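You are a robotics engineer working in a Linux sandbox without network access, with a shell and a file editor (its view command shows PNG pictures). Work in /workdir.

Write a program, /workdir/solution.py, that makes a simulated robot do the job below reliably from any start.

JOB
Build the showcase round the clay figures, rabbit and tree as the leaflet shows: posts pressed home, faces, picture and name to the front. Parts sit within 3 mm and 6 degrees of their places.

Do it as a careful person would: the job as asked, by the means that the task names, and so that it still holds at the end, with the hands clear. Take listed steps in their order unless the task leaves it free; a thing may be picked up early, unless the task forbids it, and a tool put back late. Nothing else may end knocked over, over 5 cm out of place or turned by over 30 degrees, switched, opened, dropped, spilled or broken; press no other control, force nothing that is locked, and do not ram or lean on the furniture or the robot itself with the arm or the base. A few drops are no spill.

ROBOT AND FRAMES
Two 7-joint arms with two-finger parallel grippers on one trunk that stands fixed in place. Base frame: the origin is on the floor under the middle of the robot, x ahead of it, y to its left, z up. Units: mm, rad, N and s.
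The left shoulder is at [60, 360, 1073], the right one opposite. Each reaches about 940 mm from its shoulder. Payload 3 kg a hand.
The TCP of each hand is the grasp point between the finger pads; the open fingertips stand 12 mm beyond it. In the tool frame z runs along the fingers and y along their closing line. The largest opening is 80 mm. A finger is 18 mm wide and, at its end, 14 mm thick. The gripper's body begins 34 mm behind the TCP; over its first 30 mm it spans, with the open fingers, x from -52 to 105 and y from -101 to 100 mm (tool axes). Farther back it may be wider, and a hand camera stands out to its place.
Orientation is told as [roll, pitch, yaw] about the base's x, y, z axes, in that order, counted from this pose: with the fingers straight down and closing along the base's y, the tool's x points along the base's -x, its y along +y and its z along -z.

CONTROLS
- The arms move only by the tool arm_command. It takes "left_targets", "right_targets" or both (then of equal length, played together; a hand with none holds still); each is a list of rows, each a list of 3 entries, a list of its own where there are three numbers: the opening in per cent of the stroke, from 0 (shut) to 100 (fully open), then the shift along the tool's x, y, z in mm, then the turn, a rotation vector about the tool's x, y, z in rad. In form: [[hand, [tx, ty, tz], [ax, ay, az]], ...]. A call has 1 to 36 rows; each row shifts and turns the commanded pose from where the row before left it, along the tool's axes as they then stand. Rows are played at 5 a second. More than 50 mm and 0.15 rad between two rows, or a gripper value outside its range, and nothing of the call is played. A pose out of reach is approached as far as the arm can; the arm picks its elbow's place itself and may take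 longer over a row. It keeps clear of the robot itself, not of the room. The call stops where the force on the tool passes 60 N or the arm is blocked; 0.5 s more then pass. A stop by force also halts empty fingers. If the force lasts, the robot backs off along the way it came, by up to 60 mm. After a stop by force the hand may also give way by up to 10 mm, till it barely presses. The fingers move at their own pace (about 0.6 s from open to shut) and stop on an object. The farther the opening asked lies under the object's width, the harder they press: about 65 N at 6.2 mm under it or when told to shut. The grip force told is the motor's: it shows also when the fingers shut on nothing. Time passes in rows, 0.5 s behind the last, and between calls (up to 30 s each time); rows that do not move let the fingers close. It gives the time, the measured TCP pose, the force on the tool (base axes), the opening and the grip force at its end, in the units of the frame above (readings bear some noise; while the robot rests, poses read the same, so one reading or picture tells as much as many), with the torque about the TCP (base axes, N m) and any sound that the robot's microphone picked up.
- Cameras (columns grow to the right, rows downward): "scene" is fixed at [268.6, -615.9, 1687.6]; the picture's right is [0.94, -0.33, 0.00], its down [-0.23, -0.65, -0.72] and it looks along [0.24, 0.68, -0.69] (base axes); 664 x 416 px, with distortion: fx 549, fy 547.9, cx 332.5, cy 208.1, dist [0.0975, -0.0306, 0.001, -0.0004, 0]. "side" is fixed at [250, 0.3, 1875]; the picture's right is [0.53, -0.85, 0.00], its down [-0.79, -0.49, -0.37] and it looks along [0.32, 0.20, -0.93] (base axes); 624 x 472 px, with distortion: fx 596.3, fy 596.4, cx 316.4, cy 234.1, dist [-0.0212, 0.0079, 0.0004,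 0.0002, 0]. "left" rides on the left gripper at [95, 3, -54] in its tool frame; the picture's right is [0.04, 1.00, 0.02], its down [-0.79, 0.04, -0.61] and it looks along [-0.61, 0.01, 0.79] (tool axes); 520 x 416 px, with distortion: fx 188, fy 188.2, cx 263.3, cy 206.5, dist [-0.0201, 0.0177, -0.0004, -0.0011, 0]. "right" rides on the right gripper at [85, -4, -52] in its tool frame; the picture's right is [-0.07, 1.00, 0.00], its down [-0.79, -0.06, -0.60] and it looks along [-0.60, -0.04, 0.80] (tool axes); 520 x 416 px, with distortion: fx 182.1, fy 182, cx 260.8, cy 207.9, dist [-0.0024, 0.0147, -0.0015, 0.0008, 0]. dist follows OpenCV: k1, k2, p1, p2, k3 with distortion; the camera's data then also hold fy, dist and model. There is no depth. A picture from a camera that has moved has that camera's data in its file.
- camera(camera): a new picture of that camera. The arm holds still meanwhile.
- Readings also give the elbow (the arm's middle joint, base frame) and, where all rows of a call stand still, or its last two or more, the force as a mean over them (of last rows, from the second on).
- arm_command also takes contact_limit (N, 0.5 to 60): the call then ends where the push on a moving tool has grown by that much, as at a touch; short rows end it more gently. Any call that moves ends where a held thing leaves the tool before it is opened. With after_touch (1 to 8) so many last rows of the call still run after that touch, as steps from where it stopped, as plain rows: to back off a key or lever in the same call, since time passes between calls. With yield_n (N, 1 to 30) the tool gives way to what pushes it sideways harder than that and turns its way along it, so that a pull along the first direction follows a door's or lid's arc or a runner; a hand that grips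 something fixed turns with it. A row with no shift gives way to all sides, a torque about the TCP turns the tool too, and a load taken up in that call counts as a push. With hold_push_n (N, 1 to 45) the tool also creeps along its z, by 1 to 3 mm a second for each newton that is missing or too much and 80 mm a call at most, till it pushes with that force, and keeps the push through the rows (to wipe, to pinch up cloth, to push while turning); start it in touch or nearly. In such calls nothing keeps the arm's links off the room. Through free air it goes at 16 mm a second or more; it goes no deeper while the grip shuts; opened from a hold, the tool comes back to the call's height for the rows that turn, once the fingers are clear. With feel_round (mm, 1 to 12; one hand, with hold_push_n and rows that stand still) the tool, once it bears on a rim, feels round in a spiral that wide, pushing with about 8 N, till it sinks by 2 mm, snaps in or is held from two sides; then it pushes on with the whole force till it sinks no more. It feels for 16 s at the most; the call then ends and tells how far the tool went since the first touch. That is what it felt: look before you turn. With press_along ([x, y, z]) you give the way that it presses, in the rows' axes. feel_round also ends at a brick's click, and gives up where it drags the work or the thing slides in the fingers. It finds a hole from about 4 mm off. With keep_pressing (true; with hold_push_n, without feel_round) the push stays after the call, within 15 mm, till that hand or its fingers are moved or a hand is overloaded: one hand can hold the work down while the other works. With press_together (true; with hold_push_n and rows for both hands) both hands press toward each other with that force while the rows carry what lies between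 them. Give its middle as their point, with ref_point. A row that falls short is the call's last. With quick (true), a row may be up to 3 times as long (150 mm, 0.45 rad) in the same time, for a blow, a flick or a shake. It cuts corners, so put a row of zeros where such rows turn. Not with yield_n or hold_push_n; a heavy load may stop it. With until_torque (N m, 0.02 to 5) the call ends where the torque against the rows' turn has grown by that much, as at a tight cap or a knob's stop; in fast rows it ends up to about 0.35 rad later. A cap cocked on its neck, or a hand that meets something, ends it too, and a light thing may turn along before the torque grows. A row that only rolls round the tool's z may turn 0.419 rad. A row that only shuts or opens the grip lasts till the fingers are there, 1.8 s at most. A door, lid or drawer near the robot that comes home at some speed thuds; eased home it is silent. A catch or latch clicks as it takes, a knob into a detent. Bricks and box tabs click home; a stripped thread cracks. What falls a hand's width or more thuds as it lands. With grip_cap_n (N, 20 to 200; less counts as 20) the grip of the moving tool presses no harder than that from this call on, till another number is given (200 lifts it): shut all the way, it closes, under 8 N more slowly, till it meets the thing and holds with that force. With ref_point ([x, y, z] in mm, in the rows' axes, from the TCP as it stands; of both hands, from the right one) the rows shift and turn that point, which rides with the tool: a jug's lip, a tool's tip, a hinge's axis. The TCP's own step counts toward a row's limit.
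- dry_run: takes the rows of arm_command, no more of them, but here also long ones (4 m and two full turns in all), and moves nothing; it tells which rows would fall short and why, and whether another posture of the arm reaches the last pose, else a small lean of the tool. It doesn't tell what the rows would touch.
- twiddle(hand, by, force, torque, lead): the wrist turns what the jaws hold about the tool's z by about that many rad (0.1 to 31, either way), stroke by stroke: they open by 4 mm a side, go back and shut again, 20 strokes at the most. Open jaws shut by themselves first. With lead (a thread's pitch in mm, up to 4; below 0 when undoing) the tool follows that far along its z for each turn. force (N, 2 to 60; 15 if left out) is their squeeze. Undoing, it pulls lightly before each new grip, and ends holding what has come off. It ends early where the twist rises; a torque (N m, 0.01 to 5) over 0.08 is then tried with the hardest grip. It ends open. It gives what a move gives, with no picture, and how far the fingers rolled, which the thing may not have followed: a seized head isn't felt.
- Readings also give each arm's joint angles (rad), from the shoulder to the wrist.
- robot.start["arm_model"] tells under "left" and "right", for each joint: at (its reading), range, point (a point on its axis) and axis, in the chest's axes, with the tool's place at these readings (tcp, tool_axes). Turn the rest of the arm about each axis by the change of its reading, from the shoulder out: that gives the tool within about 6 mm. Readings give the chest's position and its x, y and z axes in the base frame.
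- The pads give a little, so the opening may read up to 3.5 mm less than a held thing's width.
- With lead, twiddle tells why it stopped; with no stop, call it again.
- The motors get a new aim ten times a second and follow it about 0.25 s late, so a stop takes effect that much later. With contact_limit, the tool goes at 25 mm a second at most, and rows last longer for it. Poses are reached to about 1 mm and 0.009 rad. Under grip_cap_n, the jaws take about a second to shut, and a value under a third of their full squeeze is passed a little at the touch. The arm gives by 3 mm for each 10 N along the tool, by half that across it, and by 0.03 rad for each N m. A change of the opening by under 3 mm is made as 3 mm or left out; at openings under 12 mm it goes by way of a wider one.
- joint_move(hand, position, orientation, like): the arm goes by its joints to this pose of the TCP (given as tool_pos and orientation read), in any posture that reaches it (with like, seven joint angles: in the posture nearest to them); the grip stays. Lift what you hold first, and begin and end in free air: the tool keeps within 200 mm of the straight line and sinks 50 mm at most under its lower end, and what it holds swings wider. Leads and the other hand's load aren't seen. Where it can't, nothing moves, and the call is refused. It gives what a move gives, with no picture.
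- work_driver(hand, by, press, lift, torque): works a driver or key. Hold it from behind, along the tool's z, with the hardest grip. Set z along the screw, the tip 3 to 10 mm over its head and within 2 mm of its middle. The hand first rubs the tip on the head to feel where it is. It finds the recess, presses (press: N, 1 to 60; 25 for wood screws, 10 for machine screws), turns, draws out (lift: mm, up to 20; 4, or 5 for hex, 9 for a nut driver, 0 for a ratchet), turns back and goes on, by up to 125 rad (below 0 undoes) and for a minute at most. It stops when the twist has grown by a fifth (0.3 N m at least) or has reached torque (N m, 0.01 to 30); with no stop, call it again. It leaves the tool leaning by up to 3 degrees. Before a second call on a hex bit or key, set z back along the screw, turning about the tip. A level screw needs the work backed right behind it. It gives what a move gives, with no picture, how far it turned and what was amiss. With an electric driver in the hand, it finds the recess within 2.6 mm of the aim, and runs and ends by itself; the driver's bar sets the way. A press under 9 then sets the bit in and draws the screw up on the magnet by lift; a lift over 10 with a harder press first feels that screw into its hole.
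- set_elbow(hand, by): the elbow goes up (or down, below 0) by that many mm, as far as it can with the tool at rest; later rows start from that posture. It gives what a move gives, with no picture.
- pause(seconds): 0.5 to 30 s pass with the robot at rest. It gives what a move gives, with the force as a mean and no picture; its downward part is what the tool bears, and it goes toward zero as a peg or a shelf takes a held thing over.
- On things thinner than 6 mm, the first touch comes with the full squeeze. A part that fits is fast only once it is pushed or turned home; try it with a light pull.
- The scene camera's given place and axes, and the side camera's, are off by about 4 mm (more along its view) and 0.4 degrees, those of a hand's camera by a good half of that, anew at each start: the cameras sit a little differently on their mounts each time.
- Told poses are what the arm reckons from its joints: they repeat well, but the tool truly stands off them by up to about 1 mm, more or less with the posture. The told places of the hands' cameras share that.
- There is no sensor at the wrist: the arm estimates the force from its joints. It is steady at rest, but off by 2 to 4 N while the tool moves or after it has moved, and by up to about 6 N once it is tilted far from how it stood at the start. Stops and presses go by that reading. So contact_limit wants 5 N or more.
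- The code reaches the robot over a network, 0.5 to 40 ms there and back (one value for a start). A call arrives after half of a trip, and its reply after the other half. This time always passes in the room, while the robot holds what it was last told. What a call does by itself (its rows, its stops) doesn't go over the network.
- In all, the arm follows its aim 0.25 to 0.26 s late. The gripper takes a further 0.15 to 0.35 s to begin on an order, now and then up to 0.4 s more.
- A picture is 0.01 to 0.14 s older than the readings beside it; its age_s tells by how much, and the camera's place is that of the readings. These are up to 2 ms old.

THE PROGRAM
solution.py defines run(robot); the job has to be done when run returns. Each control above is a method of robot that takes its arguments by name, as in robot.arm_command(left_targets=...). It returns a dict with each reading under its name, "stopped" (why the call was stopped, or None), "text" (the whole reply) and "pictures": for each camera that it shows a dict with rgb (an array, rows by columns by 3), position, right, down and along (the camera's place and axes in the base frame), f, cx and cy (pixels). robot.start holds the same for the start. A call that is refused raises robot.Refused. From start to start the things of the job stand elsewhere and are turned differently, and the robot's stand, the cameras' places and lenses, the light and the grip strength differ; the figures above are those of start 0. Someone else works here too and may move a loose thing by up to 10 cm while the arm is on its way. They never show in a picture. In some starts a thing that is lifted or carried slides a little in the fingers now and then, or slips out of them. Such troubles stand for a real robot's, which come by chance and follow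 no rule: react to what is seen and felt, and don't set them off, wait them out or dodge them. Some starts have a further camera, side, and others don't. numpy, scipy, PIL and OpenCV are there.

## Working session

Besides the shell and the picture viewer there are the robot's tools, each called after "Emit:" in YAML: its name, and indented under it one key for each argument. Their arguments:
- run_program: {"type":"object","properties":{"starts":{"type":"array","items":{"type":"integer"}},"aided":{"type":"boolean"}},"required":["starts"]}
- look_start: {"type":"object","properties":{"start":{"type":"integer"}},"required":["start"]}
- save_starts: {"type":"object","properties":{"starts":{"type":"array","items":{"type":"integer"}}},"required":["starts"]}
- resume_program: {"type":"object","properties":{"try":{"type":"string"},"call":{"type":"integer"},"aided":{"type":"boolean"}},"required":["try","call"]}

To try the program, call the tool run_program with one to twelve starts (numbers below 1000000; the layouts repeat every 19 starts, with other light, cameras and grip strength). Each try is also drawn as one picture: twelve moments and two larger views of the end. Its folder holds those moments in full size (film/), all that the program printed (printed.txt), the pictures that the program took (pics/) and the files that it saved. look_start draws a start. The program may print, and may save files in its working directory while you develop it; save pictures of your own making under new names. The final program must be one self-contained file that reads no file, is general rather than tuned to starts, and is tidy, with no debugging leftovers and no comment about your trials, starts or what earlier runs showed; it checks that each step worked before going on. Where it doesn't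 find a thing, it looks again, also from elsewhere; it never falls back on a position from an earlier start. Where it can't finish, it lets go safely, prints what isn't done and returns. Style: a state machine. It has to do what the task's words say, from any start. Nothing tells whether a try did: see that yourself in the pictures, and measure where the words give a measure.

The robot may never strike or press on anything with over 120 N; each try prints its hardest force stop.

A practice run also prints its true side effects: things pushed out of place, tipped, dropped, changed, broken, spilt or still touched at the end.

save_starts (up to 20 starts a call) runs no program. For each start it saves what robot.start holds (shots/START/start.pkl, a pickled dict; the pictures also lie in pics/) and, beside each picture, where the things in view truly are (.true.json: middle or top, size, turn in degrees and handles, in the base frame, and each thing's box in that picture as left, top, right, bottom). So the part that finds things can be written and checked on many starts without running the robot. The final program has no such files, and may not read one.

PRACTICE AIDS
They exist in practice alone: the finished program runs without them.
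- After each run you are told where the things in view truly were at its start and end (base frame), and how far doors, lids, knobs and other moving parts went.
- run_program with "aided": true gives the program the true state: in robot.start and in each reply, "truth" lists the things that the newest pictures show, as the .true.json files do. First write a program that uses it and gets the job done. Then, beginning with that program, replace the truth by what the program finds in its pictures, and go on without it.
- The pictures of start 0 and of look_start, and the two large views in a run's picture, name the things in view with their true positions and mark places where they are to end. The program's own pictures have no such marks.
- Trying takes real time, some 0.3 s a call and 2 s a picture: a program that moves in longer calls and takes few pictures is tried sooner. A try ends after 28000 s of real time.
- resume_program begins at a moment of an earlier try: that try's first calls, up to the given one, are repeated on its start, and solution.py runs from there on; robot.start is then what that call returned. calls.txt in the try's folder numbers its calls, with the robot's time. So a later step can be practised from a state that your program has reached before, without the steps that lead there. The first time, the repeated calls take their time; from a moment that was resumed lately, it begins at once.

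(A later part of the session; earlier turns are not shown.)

```bash
cd /workdir && cat src/20_arm* src/30_plinth*
```

```text
# ---------------------------------------------------------------- arms

# A pose is [x, y, z, yaw, lean_x, lean_y]: the tool is turned about the vertical by yaw,
# which is not wrapped, and then leant by a level rotation vector.

FINGERS_DOWN = np.diag([-1.0, 1.0, -1.0])
UP = np.array([0.0, 0.0, 1.0])
STROKE = 80.0


class Trouble(Exception):
    """A step did not work out."""


def axes_of(pose):
    return turn([pose[4], pose[5], 0]) @ turn_z(pose[3]) @ FINGERS_DOWN


def lean_toward(direction):
    """The level rotation vector that turns the vertical into this direction."""
    pivot = np.cross(UP, direction)
    return unit(pivot) * math.atan2(np.linalg.norm(pivot), direction[2])


def pose_of(place, axes, near_yaw=0.0):
    lean = lean_toward(-axes[:, 2])
    rest = turn(-lean) @ axes @ FINGERS_DOWN
    return np.r_[place, near_yaw + wrap(math.atan2(rest[1, 0], rest[0, 0]) - near_yaw), lean[:2]]


def frame_of(pose):
    return Frame(pose[:3], axes_of(pose))


def shifted(pose, shift):
    return np.r_[pose[:3] + shift, pose[3:]]


def at_height(pose, z):
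    return np.r_[pose[:2], z, pose[3:]]


def nearest_on(path, pose):
    """The pose on the path that lies nearest to the given one."""
    weights = np.array([1, 1, 1, 100, 100, 100])
    starts, ways = np.array(path[:-1]) * weights, np.diff(path, axis=0) * weights
    shares = np.sum((pose * weights - starts) * ways, 1) / np.maximum(np.sum(ways ** 2, 1), 1e-9)
    nearest = starts + np.clip(shares, 0, 1)[:, None] * ways
    return nearest[np.argmin(np.linalg.norm(nearest - pose * weights, axis=1))] / weights


def corners(low, high):
    return np.array(list(itertools.product(*zip(low, high))), float)


def finger_edges(opening):
    """The edges of the pads that the hand's own camera sees, in the tool's axes."""
    rows = []
    for s in (-1, 1):
        inner, back, outer = (s * (opening / 2 + d) for d in (0, 9.37, 14.28))
        rows += [line((8.8, back, -5.4), (8.8, back, 9.75), 8, (0, -s, 0), 0.15),
                 line((8.8, inner, 9.75), (8.8, back, 9.75), 5, (0, 0, -1), 0.25),
                 line((-8.8, inner, -5.4), (-8.8, back, -5.4), 5, (1, 0, 0), 0.25),
                 line((8.8, outer, -5.4), (8.8, outer, 9.75), 5, trim=0.15)]
    return np.vstack(rows)


class Arm:
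    """One arm with its gripper and camera."""

    def __init__(self, robot, side):
        self.robot, self.side = robot, side
        self.sign = 1 if side == "left" else -1
        model = robot.start["arm_model"][side]
        joints = np.array(model["point"], float)
        self.shoulder = joints[0] + robot.start["chest position"]
        self.span = np.linalg.norm(joints[3] - joints[0]) + np.linalg.norm(joints[4] - joints[3])
        to_wrist = np.array(model["tool_axes"]) @ (joints[4] - model["tcp"])
        self.wrist_back, self.wrist_aside = -to_wrist[2], math.hypot(*to_wrist[:2])
        self.pose, self.heard = np.zeros(6), ""
        self.take(robot.start)
        self.aim = self.pose.copy()
        self.asked = min(self.opening, STROKE)
        self.fix, self.board = np.zeros(6), None
        self.mounts, self.tones = [], []
        self.rest = np.array([380.0, self.sign * 470.0, self.shoulder[2] - 20, 0, 0, 0])

    def take(self, reply):
        def read(name):
            return np.array(reply[f"{self.side}_{name}"], float)

        roll, pitch, yaw = read("orientation")
        axes = turn_z(yaw) @ turn([0, pitch, 0]) @ turn([roll, 0, 0]) @ FINGERS_DOWN
        self.pose = pose_of(read("tool_pos"), axes, self.pose[3])
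        self.force, self.torque = read("contact_force"), read("torque")
        self.opening = float(read("opening"))
        self.heard += str(reply.get("heard") or "")
        self.reply = reply

    def slack(self, pose):
        """How far the arm is from being fully stretched at this pose."""
        back = -axes_of(pose)[:, 2]
        way = self.shoulder - pose[:3] - self.wrist_back * back
        along = way @ back
        return self.span - math.hypot(along, np.linalg.norm(way - along * back) - self.wrist_aside)

    def easy_yaw(self, place):
        """The yaw at which the last joint is in the middle of its range."""
        way = place[:2] - self.shoulder[:2]
        return math.atan2(way[1], way[0]) - self.sign * math.pi / 4

    def holding(self, held, frame):
        """The pose at which a thing that is held so has this frame on the board."""
        tool = self.board.carry(frame).carry(held.inverse())
        return pose_of(tool.origin, tool.axes, self.easy_yaw(tool.origin))

    def within_reach(self, pose, slack=22.0):
        """The pose, leant toward the shoulder no more than it takes to reach it."""
        pose = np.array(pose, float)
        step = 0.03 * np.cross(UP, unit((self.shoulder - pose[:3]) * [1, 1, 0]))[:2]
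        for _ in range(18):
            if self.slack(pose) < slack:
                pose[4:] += step
        while self.slack(pose) < slack:
            pose[:2] += 5 * unit(self.shoulder[:2] - pose[:2])
        return pose

    def play(self, path, **options):
        """Sends the poses as rows, one each; returns why the arm stopped early, if it did."""
        for first in range(0, len(path), 36):
            rows, last, part = [], self.aim, path[first:first + 36]
            for pose in part:
                axes = axes_of(last)
                rows.append([100 * self.asked / STROKE, (axes.T @ (pose[:3] - last[:3])).tolist(),
                             cv2.Rodrigues(axes.T @ axes_of(pose))[0].ravel().tolist()])
                last = pose
            reply = self.robot.arm_command(**{f"{self.side}_targets": rows}, **options)
            self.pose[3] = (self.aim[3] + last[3]) / 2
            self.take(reply)
            self.aim = nearest_on([self.aim, *part], self.pose) if reply["stopped"] else np.array(last, float)
            if reply["stopped"]:
                return reply["stopped"]
        return None

    def path(self, *poses, step=40.0, eased=True):
        rows, last = [], self.aim
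        for pose in poses:
            way = np.asarray(pose, float) - last
            size = max(np.linalg.norm(way[:3]) / step, (abs(way[3]) + np.linalg.norm(way[4:])) / 0.14)
            count = max(1, math.ceil(size))
            shares = np.r_[0.4, np.ones(count), 0.4] if eased and count > 1 else np.ones(count)
            rows += [last + way * t for t in np.cumsum(shares) / shares.sum()]
            last = rows[-1]
        return rows

    def move(self, *poses, step=40.0, settle=0):
        """Goes through free air along the poses and stands still for some rows."""
        rows = self.path(*poses, step=step)
        stopped = self.play(rows + [rows[-1]] * settle)
        miss = self.pose - rows[-1]
        if stopped or np.linalg.norm(miss[:3]) > 6 or np.linalg.norm(miss[3:]) > 0.06:
            self.aim = self.pose.copy()
            raise Trouble(f"the {self.side} arm did not get there ({stopped or 'it fell short'})")
        self.aim += 0.3 * miss

    def feel(self, pose, limit=7.0, step=5.0):
        """Goes toward the pose; tells whether it met something, which it did if a second go gets no farther."""
        for go in range(6):
            before = self.pose[:3].copy()
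            if not self.play(self.path(pose, step=step, eased=False) + [pose], contact_limit=limit):
                return False
            if go and np.linalg.norm(self.pose[:3] - before) < 1.0:
                break
            step = min(step, 2.5)
        return True

    def grip(self, opening, force=None):
        self.asked = float(np.clip(opening, 0, STROKE))
        self.play([self.aim] * 2, **({} if force is None else {"grip_cap_n": force}))

    def look(self):
        """A picture of the hand's camera, with the fingers masked and the tool's pose beside it."""
        shot = Shot(self.robot.camera(camera=self.side)["pictures"][self.side], self.fix)
        self.mounts.append(shot.told_axes @ np.c_[axes_of(self.pose), self.pose[:3] - shot.told_place])
        mount = np.mean(self.mounts, 0)
        u, _, vt = np.linalg.svd(shot.told_axes.T @ mount[:, :3])
        shot.tool = Frame(shot.told_place + shot.told_axes.T @ mount[:, 3], u @ vt)
        self.tones.append(shot.rgb.mean((0, 1)))
        shot.opening, shot.tone = self.opening, np.mean(self.tones[:2], 0)
        half = self.opening / 2
        for s in (-1, 1):
            pad = corners((-10, half - 2, -8), (10, half + 17, 12))
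            shank = np.vstack([corners((-11, half + 4, -6), (11, half + 18, -6)),
                               corners((-12, half + 9, -38), (12, half + 29, -21))])
            for body in (pad, shank):
                shot = shot.without(shot.tool.to_base(body * [1, s, 1]))
        return shot.without(shot.tool.to_base(corners((-20, -100, -60), (22, 100, -33))))


# ---------------------------------------------------------------- the plinth

# The kit's drawing, in mm at scale 1. The board's frame has its origin under the plinth's middle,
# x to the right as seen from the front, y to the back and z up.

PLINTH_TOP = 22.0
HOLES = [(-75, 60), (75, 60), (-75, -40), (75, -40)]
SLOT = (0, -62)
SEATS = {"pink figure": (-42, 2), "purple figure": (0, 2), "rabbit": (44, -13), "tree": (44, 32)}
PLINTH_EDGES = np.vstack(
    [oblong(x, y, PLINTH_TOP, 8.5, 8.5, (3, 3), 1, 0.3) for x, y in HOLES]
    + [oblong(*SLOT, PLINTH_TOP, 60.9, 4.55, (10, 0), 1, 0.1), oblong(*SLOT, PLINTH_TOP, 60.9, 4.55, (0, 2), 1, 0.45)]
    + [ring(x, y, PLINTH_TOP, 16.5, 16, 1) for x, y in SEATS.values()])


def plan_view(shot, frame, xs, ys, z):
    """The picture as it would look from above on a level plane, and where it shows that plane."""
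    x, y = np.meshgrid(xs, ys)
    pixels = shot.project(frame.to_base(np.stack([x, y, np.full(x.shape, z)], -1)))
    return shot.sample(pixels), shot.shows(pixels)


def dark_spots(view, valid, size):
    """How much darker than its surroundings each small spot of the view is."""
    light = np.log(np.maximum(view.mean(2), 0) + 12)
    disc = cv2.getStructuringElement(cv2.MORPH_ELLIPSE, (size, size))
    depth = cv2.morphologyEx(light, cv2.MORPH_BLACKHAT, disc) * valid
    return cv2.GaussianBlur(np.minimum(depth, 0.8).astype(np.float32), (0, 0), 1.0)


def slid(image, shift):
    """The image read at each pixel plus the shift."""
    matrix = np.array([[1, 0, shift[0]], [0, 1, shift[1]]], float)
    return cv2.warpAffine(image, matrix, image.shape[::-1], flags=cv2.INTER_LINEAR | cv2.WARP_INVERSE_MAP)


def spot_plinth(shot, z, middle, span):
    """Searches a level plane for the pattern of four holes and a slot: score, holes' pixels and middle."""
    cell = 2.0
    xs, ys = (np.arange(m - s, m + s, cell) for m, s in zip(middle, span))
    spots = dark_spots(*plan_view(shot, LEVEL, xs, ys, z), 9)
    marks = np.array(HOLES + [(x, SLOT[1]) for x in (-22, 0, 22)], float)
    plain = np.array([(-75, 10), (75, 10), (-35, 60), (0, 60), (-35, -40), (0, -40), (35, -45), (-55, -62), (55, -62)])
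    best = (-1.0, None)
    for yaw in np.radians(np.arange(-120, -59, 2.0)):
        for scale in np.arange(0.84, 1.15, 0.03):
            form = scale * turn_z(yaw)[:2, :2]
            layers = np.array([slid(spots, form @ mark / cell) for mark in marks])
            clutter = np.mean([slid(spots, form @ mark / cell) for mark in plain], 0)
            score = (layers.mean(0) + layers.min(0)) / 2 - clutter
            row, column = np.unravel_index(np.argmax(score), score.shape)
            if score[row, column] > best[0]:
                best = (float(score[row, column]), marks[:4] @ form.T + (xs[column], ys[row]))
    return best[0], shot.project(np.c_[best[1], np.full(4, z)]), best[1].mean(0)


def board_from_sightings(sightings):
    """The board's frame from the holes' pixels in two or more pictures."""
    holes = []
    for index in range(4):
        normal, target = np.zeros((3, 3)), np.zeros(3)
        for shot, pixels in sightings:
            ray = shot.rays(pixels[index])[0]
            across = np.eye(3) - np.outer(ray, ray)
            normal, target = normal + across, target + across @ shot.place
        holes.append(np.linalg.solve(normal, target))
    holes = np.array(holes)
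    seen, drawn = holes[:, :2] @ [1, 1j], np.array(HOLES) @ [1, 1j]
    form = np.vdot(drawn - drawn.mean(), seen) / np.sum(np.abs(drawn - drawn.mean()) ** 2)
    origin = seen.mean() - form * drawn.mean()
    return Frame((origin.real, origin.imag, holes[:, 2].mean() - PLINTH_TOP * abs(form)),
                 turn_z(np.angle(form)), abs(form))


def camera_shift(shots):
    """A first fix for a hand's camera: the shift that best lays the drawn fingers on the seen ones."""
    across = np.arange(-7, 7.1, 0.5)
    shifts = np.array(list(itertools.product(across, across, np.arange(-10, 10.1, 1.0))))
    score = 0
    for shot in shots:
        shot.correct(np.zeros(6))
        edges = shot.tool.edges(finger_edges(shot.opening))
        light = np.log(cv2.GaussianBlur(shot.rgb.mean(2), (0, 0), 0.7) + 10)
        points = edges[:, :3] - (shifts @ shot.axes)[:, None]
        outside, inside = (shot.sample(shot.project(points + s * edges[:, 6:9]), light) for s in (-0.9, 0.9))
        score = score + np.clip(outside - inside, -0.2, 0.5).mean(1)
    return np.r_[shifts[np.argmax(score)], 0, 0, 0]


def calibrate(shots, board, fix, reaches):
    """Fits the board's frame and the camera's seat on the hand to the plinth's and the fingers' edges."""
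    def board_at(x):
        top = board.child((x[0], x[1], PLINTH_TOP + x[2]), x[3], x[4:6])
        return Frame(top.origin, top.axes, x[6]).child((0, 0, -PLINTH_TOP))

    def model(x, shot):
        shot.correct(x[7:])
        return np.vstack([board_at(x).edges(PLINTH_EDGES), shot.tool.edges(finger_edges(shot.opening))])

    def visible(x, shot, edges):
        return shot.shows(shot.project(edges[:, :3])) | (np.arange(len(edges)) >= len(PLINTH_EDGES))

    board = Frame(board.origin, turn_z(board.yaw), board.scale)
    spread = [10, 10, 10, 0.05, 0.002, 0.002, 0.03, 4, 4, 8, 0.008, 0.008, 0.008]
    start = np.r_[np.zeros(6), board.scale, np.zeros(6)]
    fit = fit_edges(shots, model, np.r_[start[:7], fix], spread, reaches, visible=visible, prior=start)
    return board_at(fit.x), fit.x[7:], fit
```

```bash
cd /workdir && cat src/40_survey* src/50_plan* src/60_figures*
```

```text
def sight_plinth(arm, guesses):
    """Looks down from above each guess in turn till two pictures agree on where the plinth is."""
    height = arm.rest[2] - 30
    plane = height - 250
    for guess in guesses:
        sightings = []
        for aside in (30, 110, -40):
            arm.move(arm.within_reach([min(guess[0] - 50, 620), guess[1] + arm.sign * aside, height, 0, 0, 0]), settle=2)
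            shot = arm.look()
            score, pixels, place = spot_plinth(shot, plane, guess, (220, 320))
            if score > 0.28:
                sightings.append((shot, pixels))
                guess = place
            if len(sightings) >= 2:
                board = board_from_sightings(sightings[-2:])
                if 0.8 < board.scale < 1.15:
                    yield board, [shot for shot, _ in sightings[-2:]]


def view_pose(arm, board, place, yaw, lean=0.0):
    """A pose with the TCP at a place of the board; yaw 0 looks to the back, lean makes the view flatter."""
    yaw += board.yaw + math.pi / 2
    return arm.within_reach(np.r_[board.to_base(place), yaw, lean * math.sin(yaw), -lean * math.cos(yaw)])


def survey(arm, guesses):
    """Finds the plinth with this hand's camera and learns how that camera sits on the hand."""
    for board, shots in sight_plinth(arm, guesses):
        board, fix, fit = calibrate(shots, board, camera_shift(shots), (6, 4, 2))
        if fit.share < 0.4:
            continue
        views = [((0, 10, 190), 0.0), ((0, 10, 135), 0.0), ((0, 0, 135), -1.3 * arm.sign), ((0, -25, 135), -2.5 * arm.sign)]
        for place, yaw in views:
            arm.fix = fix
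            arm.move(view_pose(arm, board, place, yaw), settle=3)
            shots.append(arm.look())
            board, fix, fit = calibrate(shots, board, fix, (5, 3, 2))
            if fit.share < 0.5:
                break
        else:
            arm.fix, arm.board = fix, board
            return fit
    raise Trouble("the plinth was not found")


# ---------------------------------------------------------------- room for the hand

# Solids are upright prisms with rounded corners in the board's frame:
# x, y, yaw, half width, half depth, radius of the corners and top.

TABLE = (0, 310, 0, 900, 500, 0, -12)
BOARD = (5, 32, 0, 290, 125, 0, 0)
PANE_RACK = (-195, 67, 0, 35, 80, 0, 15)
POST_RACK = (205, 135, 0, 85, 15, 0, 14)
HOLDER = (205, 75, 0, 20, 12, 0, 8)
PAD = (210, -30, 0, 50, 40, 0, 10)
GROUND = [TABLE, BOARD, PANE_RACK, POST_RACK, HOLDER, PAD]
STOCK = ([(-195, y + 2, 0, half, 1.5, 5, 101) for y, half in ((0, 42), (45, 42), (90, 67), (135, 67))]
         + [(x, 135, 0, 8, 8, 0, 122) for x in (135, 181, 227, 273)])
KEEP_OFF = [(-620, 360, 0, 300, 300, 0, 50), (650, 350, 0, 300, 300, 0, 50)]
LEAFLET_FOOT, LEAFLET_NORMAL = np.array([0, 193, -12]), np.array([0, -0.892, 0.451])

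# A grasp has the TCP at a point of the thing. At yaw 0 the fingers close along its x and the camera
# is on its -y side; pitch leans the hand toward the camera's side.
Grasp = namedtuple("Grasp", "point yaw pitch width opening cost")
Plan = namedtuple("Plan", "arm grasp source goal")


def box_points(low, high, step):
    """Points on the faces of a box."""
    sides = [np.linspace(a, b, max(2, math.ceil((b - a) / step) + 1)) for a, b in zip(low, high)]
    points = np.array(list(itertools.product(*sides)))
    return points[np.any((points == low) | (points == high), 1)]


FINGER_POINTS = np.vstack([box_points((-9, 0, -8), (9, 14.5, 12), 5), box_points((-10, 6, -16), (10, 21, -14), 5),
                           box_points((-11, 11, -34), (11, 27, -23), 6)])
BODY_POINTS = np.vstack([box_points((-21, -101, -70), (21, 101, -35), 12),
                         box_points((-32, -101, -110), (32, 101, -80), 30),
                         box_points((-53, -18, -83), (-30, 18, -45), 10),
                         box_points((80, -20, -60), (104, 20, -46), 10),
                         box_points((68, -20, -86), (116, 20, -60), 12),
                         box_points((-70, -70, -270), (70, 70, -112), 45)])


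def hand_points(opening):
    return np.vstack([(FINGER_POINTS + (0, opening / 2, 0)) * (1, s, 1) for s in (-1, 1)] + [BODY_POINTS])


def held_by(grasp, scale):
    """The thing's frame in the tool's axes."""
    axes = (turn_z(grasp.yaw + math.pi / 2) @ turn([0, -grasp.pitch, 0]) @ FINGERS_DOWN).T
    return Frame(-scale * axes @ grasp.point, axes, scale)


def beside(points, solids):
    """For each solid and point, how far the point lies beside the solid as seen from above."""
    x, y, yaw, width, depth, radius, _ = np.array(solids, float).T[:, :, None]
    flat = (points[:, 0] - x + 1j * (points[:, 1] - y)) * np.exp(-1j * yaw)
    dx, dy = np.abs(flat.real) - width, np.abs(flat.imag) - depth
    return np.hypot(np.maximum(dx, 0), np.maximum(dy, 0)) + np.minimum(np.maximum(dx, dy), 0) - radius


def top_under(points, solids, margin=0.0):
    return np.max(np.where(beside(points, solids) < margin, np.array(solids)[:, 6:], TABLE[6]), 0)


def in_sight(points, eye, solids):
    steps = (points + np.arange(2, 150, 4)[:, None, None] * unit(eye - points)).reshape(-1, 3)
    return np.all((top_under(steps, solids, -0.5) < steps[:, 2]).reshape(-1, len(points)), 0)


def gap_to(points, solids):
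    """The least distance from the points to the solids."""
    aside, above = beside(points, solids), points[:, 2] - np.array(solids)[:, 6:]
    return np.min(np.hypot(np.maximum(aside, 0), np.maximum(above, 0)) + np.minimum(np.maximum(aside, above), 0))


def clearance(arm, pose, opening, solids):
    """How near the hand comes to anything at this pose."""
    points = arm.board.to_local(frame_of(pose).to_base(hand_points(opening)))
    return arm.board.scale * min(gap_to(points, solids), np.min((points - LEAFLET_FOOT) @ LEAFLET_NORMAL) - 5)


def strain(arm, pose, opening, solids):
    """What speaks against this pose; infinite where the arm cannot take it and rise from it."""
    twist, lean = abs(pose[3] - arm.easy_yaw(pose)), np.linalg.norm(pose[4:])
    slack = min(arm.slack(pose), arm.slack(shifted(pose, 140 * UP)))
    if twist > 2.5 or slack < 8 or lean > 1.25:
        return math.inf
    room = clearance(arm, pose, opening, solids)
    if room < 1.5:
        return math.inf
    return 0.1 * twist + max(twist - 1.8, 0) + 1.5 * lean + max(35 - slack, 0) / 15 + max(9 - room, 0) ** 2 / 12


def choose_plan(arms, grasps, sources, goals, solids):
    """The plan with the least strain, or None. Sources and goals are frames, each with a cost."""
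    def cost_at(arm, grasp, frame):
        return strain(arm, arm.holding(held_by(grasp, arm.board.scale), frame), grasp.opening, solids)

    picks = [(0.7 * rank + extra + grasp.cost + cost_at(arm, grasp, source), arm, grasp, source)
             for rank, arm in enumerate(arms) for grasp in grasps for extra, source in sources]
    least, best = math.inf, None
    for cost, arm, grasp, source in sorted(picks, key=lambda pick: pick[0]):
        for extra, goal in goals:
            if cost + extra < least:
                total = cost + extra + cost_at(arm, grasp, goal)
                if total < least:
                    least, best = total, Plan(arm, grasp, source, goal)
    return best


# ---------------------------------------------------------------- seeing the clay figures

# A figure is drawn, facing -y, as lumps of clay. A lump is an ellipsoid: colour, middle, radii, roll about y,
# and the heights between which it is cut off. A lump off the middle has a mirror twin.


def lump(colour, middle, radii, roll=0.0, low=0.0, high=99.0):
    return [(colour, np.multiply(middle, (s, 1, 1)), turn([0, s * roll, 0]) / radii, low, high)
            for s in ((1, -1) if middle[0] else (1,))]


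FOOT = lump("grass", (0, 0, 4), (15, 15, 500), high=8)


def doll(dress, hair):
    return (FOOT + lump("blue", (4.7, -1.7, 11.7), (4.2, 6.3, 12.2), high=20)
            + lump(dress, (0, 0, 22.3), (14.1, 14.1, 26.2), low=21.7)
            + lump("skin", (11.8, -2.1, 37.1), (2.1, 2.7, 8.7), -0.49)
            + lump("skin", (0, -0.3, 57.8), (13.2, 13.7, 12.7))
            + lump(hair, (0, 1.3, 59.4), (14.1, 12.9, 12.8))
            + lump(hair, (0, -3.3, 65.4), (10.8, 8.7, 5.7))
            + lump(hair, (11.1, -1.1, 56.8), (3.2, 5.5, 5.5), 0.12)
            + lump(hair, (0, 2, 74.9), (5.4, 5.4, 4.5))
            + lump("black", (5, -11.3, 58.4), (2, 2, 1.8)))


LUMPS = {
    "pink figure": doll("pink", "brown"),
    "purple figure": doll("purple", "yellow"),
    "rabbit": (FOOT + lump("white", (0, 0.3, 16.7), (9.5, 10.5, 10.1)) + lump("white", (0, -3.6, 30.2), (8, 7.5, 7.2))
               + lump("white", (4, -2.7, 42.1), (2.6, 2.2, 7.9), 0.17) + lump("black", (3.5, -10.2, 31.5), (1.1, 1, 1.3))
               + lump("pink", (0, -10.9, 28.7), (1.4, 1.4, 1))),
    "tree": (FOOT + lump("brown", (0, 0, 14), (5.3, 5.3, 500), high=22)
             + lump("fir", (0, 0, 29.3), (19.8, 19.8, 17.4), low=21, high=42)
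             + lump("fir", (0, 0, 43.4), (16.4, 16.4, 17.6), low=42, high=60)
             + lump("fir", (0, 0, 42.7), (13.4, 13.4, 41.4), low=60))}


# Each colour's tint against the room's mean, and how far it may stray.
COLOURS = {"grass": ((-0.35, -0.2, -0.57), (0.11, 0.1, 0.3)), "fir": ((-0.53, -0.03, -0.63), (0.11, 0.08, 0.28)),
           "pink": ((0.35, 0.04, -0.12), (0.09, 0.08, 0.3)), "purple": ((0.13, 0.42, -0.2), (0.07, 0.12, 0.3)),
           "brown": ((0.27, -0.23, -0.66), (0.07, 0.09, 0.25)), "yellow": ((0.08, -0.6, 0.0), (0.06, 0.15, 0.25)),
           "white": ((-0.05, 0.1, 0.17), (0.05, 0.07, 0.28)), "skin": ((0.13, -0.09, 0.0), (0.07, 0.08, 0.28)),
           "blue": ((-0.34, 0.4, -0.7), (0.11, 0.15, 0.3)), "black": ((0.0, 0.05, -0.9), (0.1, 0.1, 0.35))}


def tint(rgb):
    """Colours as red against green, blue against yellow and brightness, each as a logarithm."""
    mix = np.array([[1, -0.5, 1 / 3], [-1, -0.5, 1 / 3], [0, 1, 1 / 3]], np.float32)
    return np.log(np.maximum(rgb, 0) + 10) @ mix


def likeness(shot, colour):
    """For each pixel, the log odds that it shows this colour rather than anything else in the picture."""
    if "tints" not in shot.maps:
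        tints = tint(cv2.GaussianBlur(shot.rgb, (0, 0), 0.6)) - tint(shot.tone)
        cells = np.clip(tints / (0.04, 0.04, 0.1) + 30.5, 0, 60).astype(int)
        index = np.ravel_multi_index(tuple(cells.T), (61, 61, 61)).T
        counts = ndimage.gaussian_filter(np.bincount(index.ravel(), minlength=61 ** 3).reshape(61, 61, 61) / index.size, 1.1)
        shot.maps.update(tints=tints, density=counts.ravel()[index] / (0.04 * 0.04 * 0.1) + 1.0)
    if colour not in shot.maps:
        mean, spread = np.array(COLOURS[colour])
        distance = np.sum(((shot.maps["tints"] - mean) / spread) ** 2, 2)
        odds = 0.08 / spread.prod() * (1 + distance / 8) ** -5.5 / shot.maps["density"]
        shot.maps[colour] = np.log(0.2 + odds / (1 + odds / 8)).astype(np.float32)
    return shot.maps[colour]


def cast(lumps, origin, rays):
    """How far along each ray it first meets the figure, and which lump that is (-1 for none)."""
    depth, which = np.full(len(rays), np.inf), np.full(len(rays), -1)
    for index, (_, middle, form, low, high) in enumerate(lumps):
        start, ways = (origin - middle) @ form, rays @ form
        a, b = np.einsum("ij,ij->i", ways, ways), ways @ start
        square = b * b - a * (start @ start - 1)
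        met = np.nonzero(square > 0)[0]
        root = np.sqrt(square[met])
        cuts = np.array([[low - origin[2]], [high - origin[2]]]) / (rays[met, 2] + 1e-12)
        near = np.maximum((-b[met] - root) / a[met], cuts.min(0))
        first = near < np.minimum(np.minimum((root - b[met]) / a[met], cuts.max(0)), depth[met])
        depth[met[first]], which[met[first]] = near[first], index
    return depth, which


def render(name, eye, cell):
    """The figure as it looks from the eye, on a grid: points on it, their distances and their lumps."""
    height = 50 if name == "rabbit" else 84
    middle = np.array([0, 0, height / 2])
    ahead = unit(middle - eye)
    right = unit(np.cross(ahead, UP))
    across, down = np.meshgrid(np.arange(-23, 23, cell), np.arange(-height / 2 - 9, height / 2 + 9, cell))
    rays = unit(middle - eye + np.outer(across, right) + np.outer(down, np.cross(ahead, right)))
    depth, which = cast(LUMPS[name], eye, rays)
    points = eye + rays * np.where(which < 0, np.linalg.norm(middle - eye), depth)[:, None]
    return points.reshape(across.shape + (3,)), depth.reshape(across.shape), which.reshape(across.shape)


def figure_odds(name, frame, shot, shifts, cell):
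    """How well the picture's colours agree with the figure at each shift from the frame, and how much of it shows."""
    points, _, which = render(name, frame.to_local(shot.place), cell)
    colours = np.array([part[0] for part in LUMPS[name]])[which]
    odds, shown = 0, 0
    for colour in set(colours[which >= 0]):
        pixels = shot.project(frame.to_base(points[(which >= 0) & (colours == colour)]) + shifts[:, None])
        seen = shot.shows(pixels)
        odds, shown = odds + np.sum(shot.sample(pixels, likeness(shot, colour)) * seen, 1), shown + seen.sum(1)
    return odds * cell ** 2, shown * cell ** 2


def figure_outline(name, eye):
    """The figure's edge model as it looks from the eye, in the figure's axes."""
    points, depth, which = render(name, eye, 0.3)
    colours = [part[0] for part in LUMPS[name]]
    label = np.array([colours.index(colour) for colour in colours] + [-1])[which]
    right, down = unit(points[0, 1] - points[0, 0]), unit(points[1, 0] - points[0, 0])
    rows = [np.zeros((0, 9))]
    for index in set(label[label >= 0]):
        black = colours[index] == "black"
        inside = label == index
        slope_down, slope_right = np.gradient(cv2.GaussianBlur(inside.astype(np.float32), (0, 0), 2.0))
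        for step in ((0, 1), (1, 0), (0, -1), (-1, 0)):
            front = inside & ~np.roll(inside, step, (0, 1)) & (black | (depth < np.roll(depth, step, (0, 1))))
            front &= (points[..., 2] > 5.5) & ((np.abs(slope_right) > np.abs(slope_down)) == (step[0] == 0))
            at = tuple(np.array(np.nonzero(front))[:, 1::2 if black else 6])
            inward = unit(np.outer(slope_right[at], right) + np.outer(slope_down[at], down))
            along = np.cross(inward, np.cross(right, down))
            rows.append(np.c_[points[at] - 0.15 * (step[0] * down + step[1] * right), along, inward * black])
    return np.vstack(rows)
```

```bash
cd /workdir && cat src/70_parts*
```

```text
# ---------------------------------------------------------------- the things of the job

NO_SHIFT = np.zeros((1, 3))
PITCHES = np.arange(-6, 6) * 0.15

# Mixes of the colours: the picture as it is, and those in which glass and brass show dark.
PLAIN, GLASS, BRASS = None, (3, -3, 0), (0, -3, 3)


def spaced(reach, step):
    count = int(reach / step)
    return np.arange(-count, count + 1) * step


def turns(count, full=2 * math.pi):
    return np.arange(count) * full / count


def level_shifts(reach, step):
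    return np.array([(x, y, 0) for x in spaced(reach, step) for y in spaced(reach, step)])


def tilt_of(frame):
    return math.acos(np.clip(frame.axes[2, 2], -1, 1))


def stood_up(frame):
    return Frame(frame.origin, turn(-lean_toward(frame.axes[:, 2])) @ frame.axes, frame.scale)


class Thing:
    """How a thing looks and how it is handled. frame is where it was last seen, in the board's frame."""

    bulk = []  # upright prisms round it: half width, half depth, radius of the corners, top
    foot = 0.0  # how far it reaches under its origin
    nest = None  # the solid that it may stand in, and its origin's height there
    grid, blur = 4.0, 2.5  # a search's step in mm and the width of its edges in pixels
    sure = 0.4  # the score from which it counts as seen
    spread = (3, 3, 2, 0.01, 0.01, 0.1)  # how far a fit may shift and turn it
    play = (2, 0.3, 2, 0.004, 0.05, 0.004)  # how far it may shift and turn in the fingers, in the tool's axes
    side = "right"  # the half of the board where it is looked for first
    sights = (0.3, -1.0)  # the left hand's yaws for a close look at it
    symmetry = 1  # in how many ways round it fits its place
    entry, give = 6.0, 3.0  # how deep it goes into its place, and how much of that may seem to be missing
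    squeeze, push = 200.0, 7.0  # the forces with which it is held and set in
    sway = 0.0  # the lean in the fingers that need not be made good
    snaps, hides = False, True  # whether it clicks home, and whether it hides what is behind or under it

    def __init__(self, name, place=(0, 0, 0), yaw=0.0):
        self.name, self.home = name, LEVEL.child(place, yaw)
        self.frame, self.built = None, False

    @property
    def height(self):
        return self.bulk[-1][3]

    def hull(self):
        return np.vstack([box_points((-w - r, -d - r, -self.foot), (w + r, d + r, top), 20) for w, d, r, top in self.bulk])

    def solids(self, frame):
        tops = [frame.to_base((0, 0, top)) for *_, top in self.bulk]
        return [(*top[:2], frame.yaw, *shape[:3], top[2]) for top, shape in zip(tops, self.bulk)]

    def edges(self, eye):
        """Its edge models as it looks from the eye, in its own axes, by the mix of colours in which they show."""
        raise NotImplementedError

    def grasps(self, scale):
        raise NotImplementedError

    def fits_hand(self, grasp, scale):
        return gap_to(held_by(grasp, scale).to_local(BODY_POINTS * (1, 0, 1)), self.solids(LEVEL)) > 2.5

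    def stances(self):
        """The ways in which it may stand, in groups, the likelier first."""
        return [[LEVEL]]

    def sources(self):
        return [(0.0, stood_up(self.frame))]

    def goals(self, plinth):
        return [(0.0, plinth.carry(self.home).child((0, 0, 0), yaw)) for yaw in turns(self.symmetry)]

    def at_home(self, plinth):
        off = plinth.carry(self.home).sees(self.frame)
        turned = abs(wrap(off.yaw, 2 * math.pi / self.symmetry))
        return np.linalg.norm(off.origin) < 2.8 and max(turned, tilt_of(off)) < 0.06

    def views(self, frame, shots):
        return {shot.filtered(mix): rows for shot in shots for mix, rows in self.edges(frame.to_local(shot.place)).items()}

    def edge_score(self, frame, shots, shifts=NO_SHIFT, coarse=False):
        votes, count = np.sum([edge_votes(shot, frame.edges(rows), shifts, self.blur if coarse else 1.3)
                               for shot, rows in self.views(frame, shots).items()], 0)
        return votes / (count + 12)

    def score(self, frame, shots, shifts=NO_SHIFT, coarse=False):
        """How well the shots show it at each shift from the frame."""
        return self.edge_score(frame, shots, shifts, coarse)

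    def best_of(self, frames, shots, shifts, coarse=False, judge=None):
        scores = np.array([(judge or self.score)(frame, shots, shifts, coarse) for frame in frames])
        which, where = np.unravel_index(np.argmax(scores), scores.shape)
        return scores[which, where], frames[which].shifted(shifts[where])

    def fit(self, frame, shots, spread, about=None, reaches=(4, 3, 2)):
        """The frame that lays its edges on those in the shots."""
        about, change = about or frame.child((0, 0, self.height / 2)), np.zeros(6)
        for reach in reaches:
            views = self.views(frame.nudged(about, change), shots)
            change = fit_edges(list(views), lambda x, shot: frame.nudged(about, x).edges(views[shot]),
                               change, spread, (reach,), prior=np.zeros(6)).x
        return frame.nudged(about, change)

    def measure(self, frame, shots):
        """Its exact frame from a rough one, both in the base frame, with the score."""
        turned = [frame.child((0, 0, 0), yaw) for yaw in (-0.06, 0, 0.06)]
        frame = self.fit(self.best_of(turned, shots, level_shifts(6, 1.5))[1], shots, self.spread)
        return self.score(frame, shots)[0], frame

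    def measure_held(self, held, shot):
        """Its frame in the tool's axes; it is taken to have slid only where that fits the picture clearly better."""
        frame = shot.tool.carry(held)
        swung = [frame.nudged(shot.tool, np.array([0, 0, 0, 0, swing, 0])) for swing in spaced(0.2, 0.025)]
        slid = self.best_of(swung, [shot], np.outer(np.arange(-4, 32), -UP), judge=self.edge_score)[1]
        fits = [self.fit(start, [shot], self.play, shot.tool, (5, 3, 2)) for start in (frame, slid)]
        scores = [self.edge_score(fit, [shot])[0] for fit in fits]
        return max(scores), shot.tool.sees(fits[int(scores[1] > scores[0] + 0.06)])

    def search(self, board, shots, near, reach, taken):
        """Where the shots show it within reach of a place, as frames on the board, the clearest first."""
        tile = level_shifts(21, self.grid)
        for stances in self.stances():
            peaks, found = [], []
            for middle in level_shifts(reach, 40) + (*near[:2], 0):
                places = middle + tile
                places[:, 2] = top_under(places, GROUND) + self.foot
                if self.nest:
                    places[beside(places, self.nest[:1])[0] < 0, 2] = self.nest[1]
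                places = places[np.all(beside(places, KEEP_OFF + taken) > 4, 0) & (np.abs(places[:, 1]) < 185)]
                if len(places):
                    peaks.append(self.best_of([board.child(middle).carry(stance) for stance in stances], shots,
                                              board.to_base(places) - board.to_base(middle), coarse=True))
            peaks.sort(key=lambda peak: -peak[0])
            exact = [self.measure(frame, shots) for score, frame in peaks[:8] if score > 0.7 * peaks[0][0]]
            for score, frame in sorted(exact, key=lambda peak: -peak[0]):
                if score > 0.6 * self.sure and all(np.linalg.norm(frame.origin - other) > 25 for other in found):
                    found.append(frame.origin)
                    yield board.sees(frame)


class Figure(Thing):
    side, entry, squeeze, push, sway, sure = "left", 5.0, 20.0, 6.0, 0.15, 0.3
    spread, play = (3, 3, 0.3, 0.002, 0.002, 0.15), (1.5, 1, 1, 0.05, 0.08, 0.04)
    sights = (0.5, -0.3, -1.3, -2.5)
    holds = []  # where it can be gripped: point, width and cost

    def __init__(self, name):
        super().__init__(name, (*SEATS[name], PLINTH_TOP - self.entry))

    def edges(self, eye):
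        return {PLAIN: figure_outline(self.name, eye)}

    def score(self, frame, shots, shifts=NO_SHIFT, coarse=False):
        odds, shown = np.sum([figure_odds(self.name, frame, shot, shifts, 4.0 if coarse else 1.2) for shot in shots], 0)
        return odds / (shown + (600 if coarse else 200))

    def measure(self, frame, shots):
        frame = self.best_of([frame], shots, level_shifts(10, 2), coarse=True)[1]
        turned = [frame.child((0, 0, 0), yaw) for yaw in turns(24 // self.symmetry)]
        frame = self.fit(self.best_of(turned, shots, level_shifts(4, 1))[1], shots, self.spread)
        return self.score(frame, shots)[0], frame

    def grasps(self, scale):
        return [Grasp(point, yaw, pitch, width * scale, width * scale + 10, cost)
                for point, width, cost in self.holds for yaw in turns(24) for pitch in PITCHES]

    def goals(self, plinth):
        """Where there is no room to seat it facing the front, it is seated as nearly so as can be, and taken anew."""
        seat = plinth.carry(self.home)
        return super().goals(plinth) + [(6 + abs(wrap(yaw)), seat.child((0, 0, 0), yaw)) for yaw in turns(12)[1:]]


class Doll(Figure):
    bulk = [(0, 0, 16, 45), (0, 0, 14, 66), (0, 0, 10, 72), (0, 0, 6, 80)]
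    holds = [((0, 0.5, 61), 26.5, 0.0)]


class Rabbit(Figure):
    bulk = [(0, 0, 15, 8), (0, 0, 12, 36), (0, 0, 8, 50)]
    holds = [((0, 0.3, 21.5), 20.0, -1.0), ((0, -3.6, 36), 15.5, 2.0)]


class Tree(Figure):
    bulk = [(0, 0, 20, 36), (0, 0, 17, 52), (0, 0, 12, 70), (0, 0, 9, 78), (0, 0, 5, 85)]
    holds = [((0, 0, 60), 30.5, 0.0)]
    symmetry, sights = 24, Thing.sights


class Post(Thing):
    """Its origin is at its shoulder, over the tenon."""

    bulk = [(8, 8, 0, 100), (0, 0, 3, 108)]
    foot, nest, entry, symmetry, push, snaps = 10.0, (POST_RACK, 14), 10.0, 4, 15.0, True
    grid, blur, sure = 1.5, 1.3, 0.5

    @staticmethod
    def edges(eye):
        rows = []
        for yaw in turns(4):
            side = LEVEL.child((0, 0, 0), yaw)
            x, y, _ = side.to_local(eye)
            face = [line((2 * s, -8, 100), (8 * s, -8, 100), 2, trim=0.35) for s in (-1, 1)]
            for s in (-1, 1):
                if -y - 8 > 0.4 * abs(x):
                    face += [line((2 * s, -8, 0), (2 * s, -8, 100), 12, (-s, 0, 0), 0.04),
                             line((2 * s, -8, 0), (8 * s, -8, 0), 2, trim=0.4)]
                if y < -8 and s * x < 8:
                    face.append(line((8 * s, -8, 0), (8 * s, -8, 100), 12, trim=0.04))
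            rows.append(side.edges(np.vstack(face)))
        return {PLAIN: np.vstack(rows)}

    def stances(self):
        return [[LEVEL], [LEVEL.child((0, 0, 0), yaw) for yaw in (-0.5, 0.5)]]

    def grasps(self, scale):
        return [Grasp((0, 0, 78), yaw, pitch, 16 * scale, 16 * scale + 12, 0.0) for yaw in turns(4) for pitch in PITCHES]


class Slab(Thing):
    """A flat part that stands on its edge, with its length along x and its front, if it has one, toward -y."""

    sights = (0.4, -0.3, -1.2)

    def outline(self, eye):
        length, thickness, _, height = self.bulk[0]
        rows = box_outline((2 * length, 2 * thickness, height), eye, height / 14)
        return rows[(rows[:, 2] > 0.1) | (np.abs(rows[:, 0]) > length - 9)]

    def faces(self, frame, shots, reach, heights):
        """For each shot that shows a face well: 1 for the front or -1 for the back, and its tints at the heights."""
        x, z = np.meshgrid(np.linspace(-reach, reach, 40), heights)
        for shot in shots:
            way = unit(frame.to_local(shot.place) - (0, 0, z.mean()))[1]
            pixels = shot.project(frame.to_base(np.stack([x, np.full(x.shape, np.sign(way) * self.bulk[0][1]), z], -1)))
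            if abs(way) > 0.25 and shot.shows(pixels).all():
                yield -np.sign(way), tint(shot.sample(pixels)) - tint(shot.tone)

    def frontness(self, frame, shots):
        """Above zero where the shots say that the frame has it the right way round."""
        return 0.0

    def measure(self, frame, shots):
        score, frame = super().measure(frame, shots)
        return score, frame.child((0, 0, 0), math.pi * (self.frontness(frame, shots) < 0))


class Pane(Slab):
    nest, side, entry, symmetry, sure = (PANE_RACK, 3), "left", 100.0, 2, 0.3
    spread, give = (3, 3, 1, 0.06, 0.003, 0.05), 16.0
    hides = False

    def __init__(self, name, length, place, yaw=0.0):
        super().__init__(name, (*place, PLINTH_TOP), yaw)
        self.bulk = [(length / 2, 1.5, 0, 98)]

    def edges(self, eye):
        return {GLASS: self.outline(eye)}

    def stances(self):
        return [[LEVEL.child((0, 0, 0), 0, (lean, 0)) for lean in (-0.07, 0, 0.07)],
                [LEVEL.child((0, 0, 0), yaw) for yaw in turns(30, math.pi)]]

    def blueness(self, frame, shots):
        sky = [np.median(face[..., 1] - face[..., 0]) for _, face in self.faces(frame, shots, 40, (42, 50))]
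        return min(sky, default=0.0)

    def measure_held(self, held, shot):
        """The hand's camera sees it only edge on."""
        return 0.0, held

    def sources(self):
        """It has some play in the rack, and the closing fingers set its lean."""
        return [(20 * abs(lean), stood_up(self.frame).child((0, 0, 0), 0, (lean, 0))) for lean in (0, -0.05, 0.05)]

    def grasps(self, scale):
        return [Grasp((x, 0, 90), yaw, pitch, 3.0, 17.0, abs(x) / 25) for x in spaced(self.bulk[0][0] - 20, 12.5)
                for yaw in (-math.pi / 2, math.pi / 2) for pitch in PITCHES]


class Backdrop(Pane):
    hides, symmetry = True, 1

    def frontness(self, frame, shots):
        """The front has a yellow sun in its blue; the back is plain."""
        return sum(side * (np.ptp(face[..., 1].mean(0)) - 0.35) for side, face in self.faces(frame, shots, 55, (74, 77, 80)))


class Lid(Thing):
    bulk = [(85, 60, 0, 6), (0, 0, 11, 25)]
    entry, symmetry, grid, blur, hides = 8.0, 2, 6.0, 4.0, False
    play = (2, 0.5, 1, 0.01, 0.03, 0.05)
    nest = ((*PAD[:5], 30, 0), PAD[6])

    def edges(self, eye):
        knob = ring(0, 0, 24.5, 10.8, 30, 1)
        knob[knob[:, :2] @ eye[:2] > 10.8 ** 2, 2] = 14.5
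        holes = [ring(x, y - 10, 6, 2.85, 6) for x, y in HOLES]
        return {PLAIN: np.vstack([oblong(0, 0, 6, 170, 120, (12, 9)), *holes]), BRASS: knob}

    def stances(self):
        return [[LEVEL.child((0, 0, 0), yaw) for yaw in turns(30, math.pi)]]

    def grasps(self, scale):
        return [Grasp((0, 0, 22), yaw, pitch, 21 * scale, 40.0, 2 * abs(math.sin(yaw)))
                for yaw in turns(24) for pitch in spaced(0.3, 0.15)]


class Plate(Slab):
    bulk = [(30, 2, 0, 26)]
    nest, grid, blur = (HOLDER, 3), 3.0, 2.0
    sights = (0.0, -1.2, -2.9)

    def edges(self, eye):
        return {BRASS: self.outline(eye)}

    def stances(self):
        return [[LEVEL.child((0, 0, 0), yaw) for yaw in turns(18, math.pi)]]

    def frontness(self, frame, shots):
        """The name makes a band of the front darker than its rims."""
        weights = np.array([0.5, -0.25, -0.25, -0.25, -0.25, 0.5])
        faces = self.faces(frame, shots, 22, (9.5, 14, 15, 16, 17, 22.5))
        return sum(side * (weights @ face[..., 2].mean(1) - 0.04) for side, face in faces)

    def grasps(self, scale):
        return [Grasp((0, y, 24), yaw, pitch, 60 * scale, 60 * scale + 14, abs(y) / 4)
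                for y in (0, -3) for yaw in turns(2) for pitch in PITCHES]

    def goals(self, plinth):
        """The hand can only set it in from the front, so it may have to be turned and stood on the pad first."""
        stand = LEVEL.child((PAD[0] + 5, PAD[1] - 15, PAD[6]))
        return super().goals(plinth) + [(15 + abs(yaw), stand.child((0, 0, 0), yaw)) for yaw in spaced(0.6, 0.2)]


class Plinth(Thing):
    bulk = [(90, 75, 0, PLINTH_TOP)]
    spread, grid, blur, sure = (3, 3, 0.5, 0.002, 0.002, 0.03), 2.0, 1.5, 0.3

    def __init__(self, parts):
        super().__init__("plinth")
        self.parts, self.frame = parts, LEVEL

    def edges(self, eye):
        """Its holes, as far as they are still open and in sight, and the posts that stand in it."""
        built = [part for part in self.parts if part.built]
        solids = [TABLE] + [solid for part in built for solid in part.solids(part.home)]
        posts = [part.home.edges(part.edges(part.home.to_local(eye))[PLAIN]) for part in built if isinstance(part, Post)]
        rows = np.vstack([PLINTH_EDGES[top_under(PLINTH_EDGES, solids, 2.5) < 0], *posts])
        opaque = [solid for part in built if part.hides for solid in part.solids(part.home)]
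        return {PLAIN: rows[in_sight(rows[:, :3], eye, [TABLE] + opaque)]}

    def stances(self):
        return [[LEVEL.child((0, 0, 0), self.frame.yaw + yaw) for yaw in spaced(reach, 0.04)] for reach in (0.05, 0.5)]


def leaflet():
    """The parts, step by step."""
    return [[Rabbit("rabbit"), Tree("tree")],
            [Doll("pink figure"), Doll("purple figure")],
            [Post("post", (*hole, PLINTH_TOP)) for hole in HOLES],
            [Backdrop("backdrop", 140, (0, 60))],
            [Pane("narrow pane", 90, (x, 10), math.pi / 2) for x in (75, -75)],
            [Pane("wide pane", 140, (0, -40))],
            [Lid("lid", (0, 10, PLINTH_TOP + 100))],
            [Plate("name plate", (*SLOT, PLINTH_TOP - Plate.entry))]]
```

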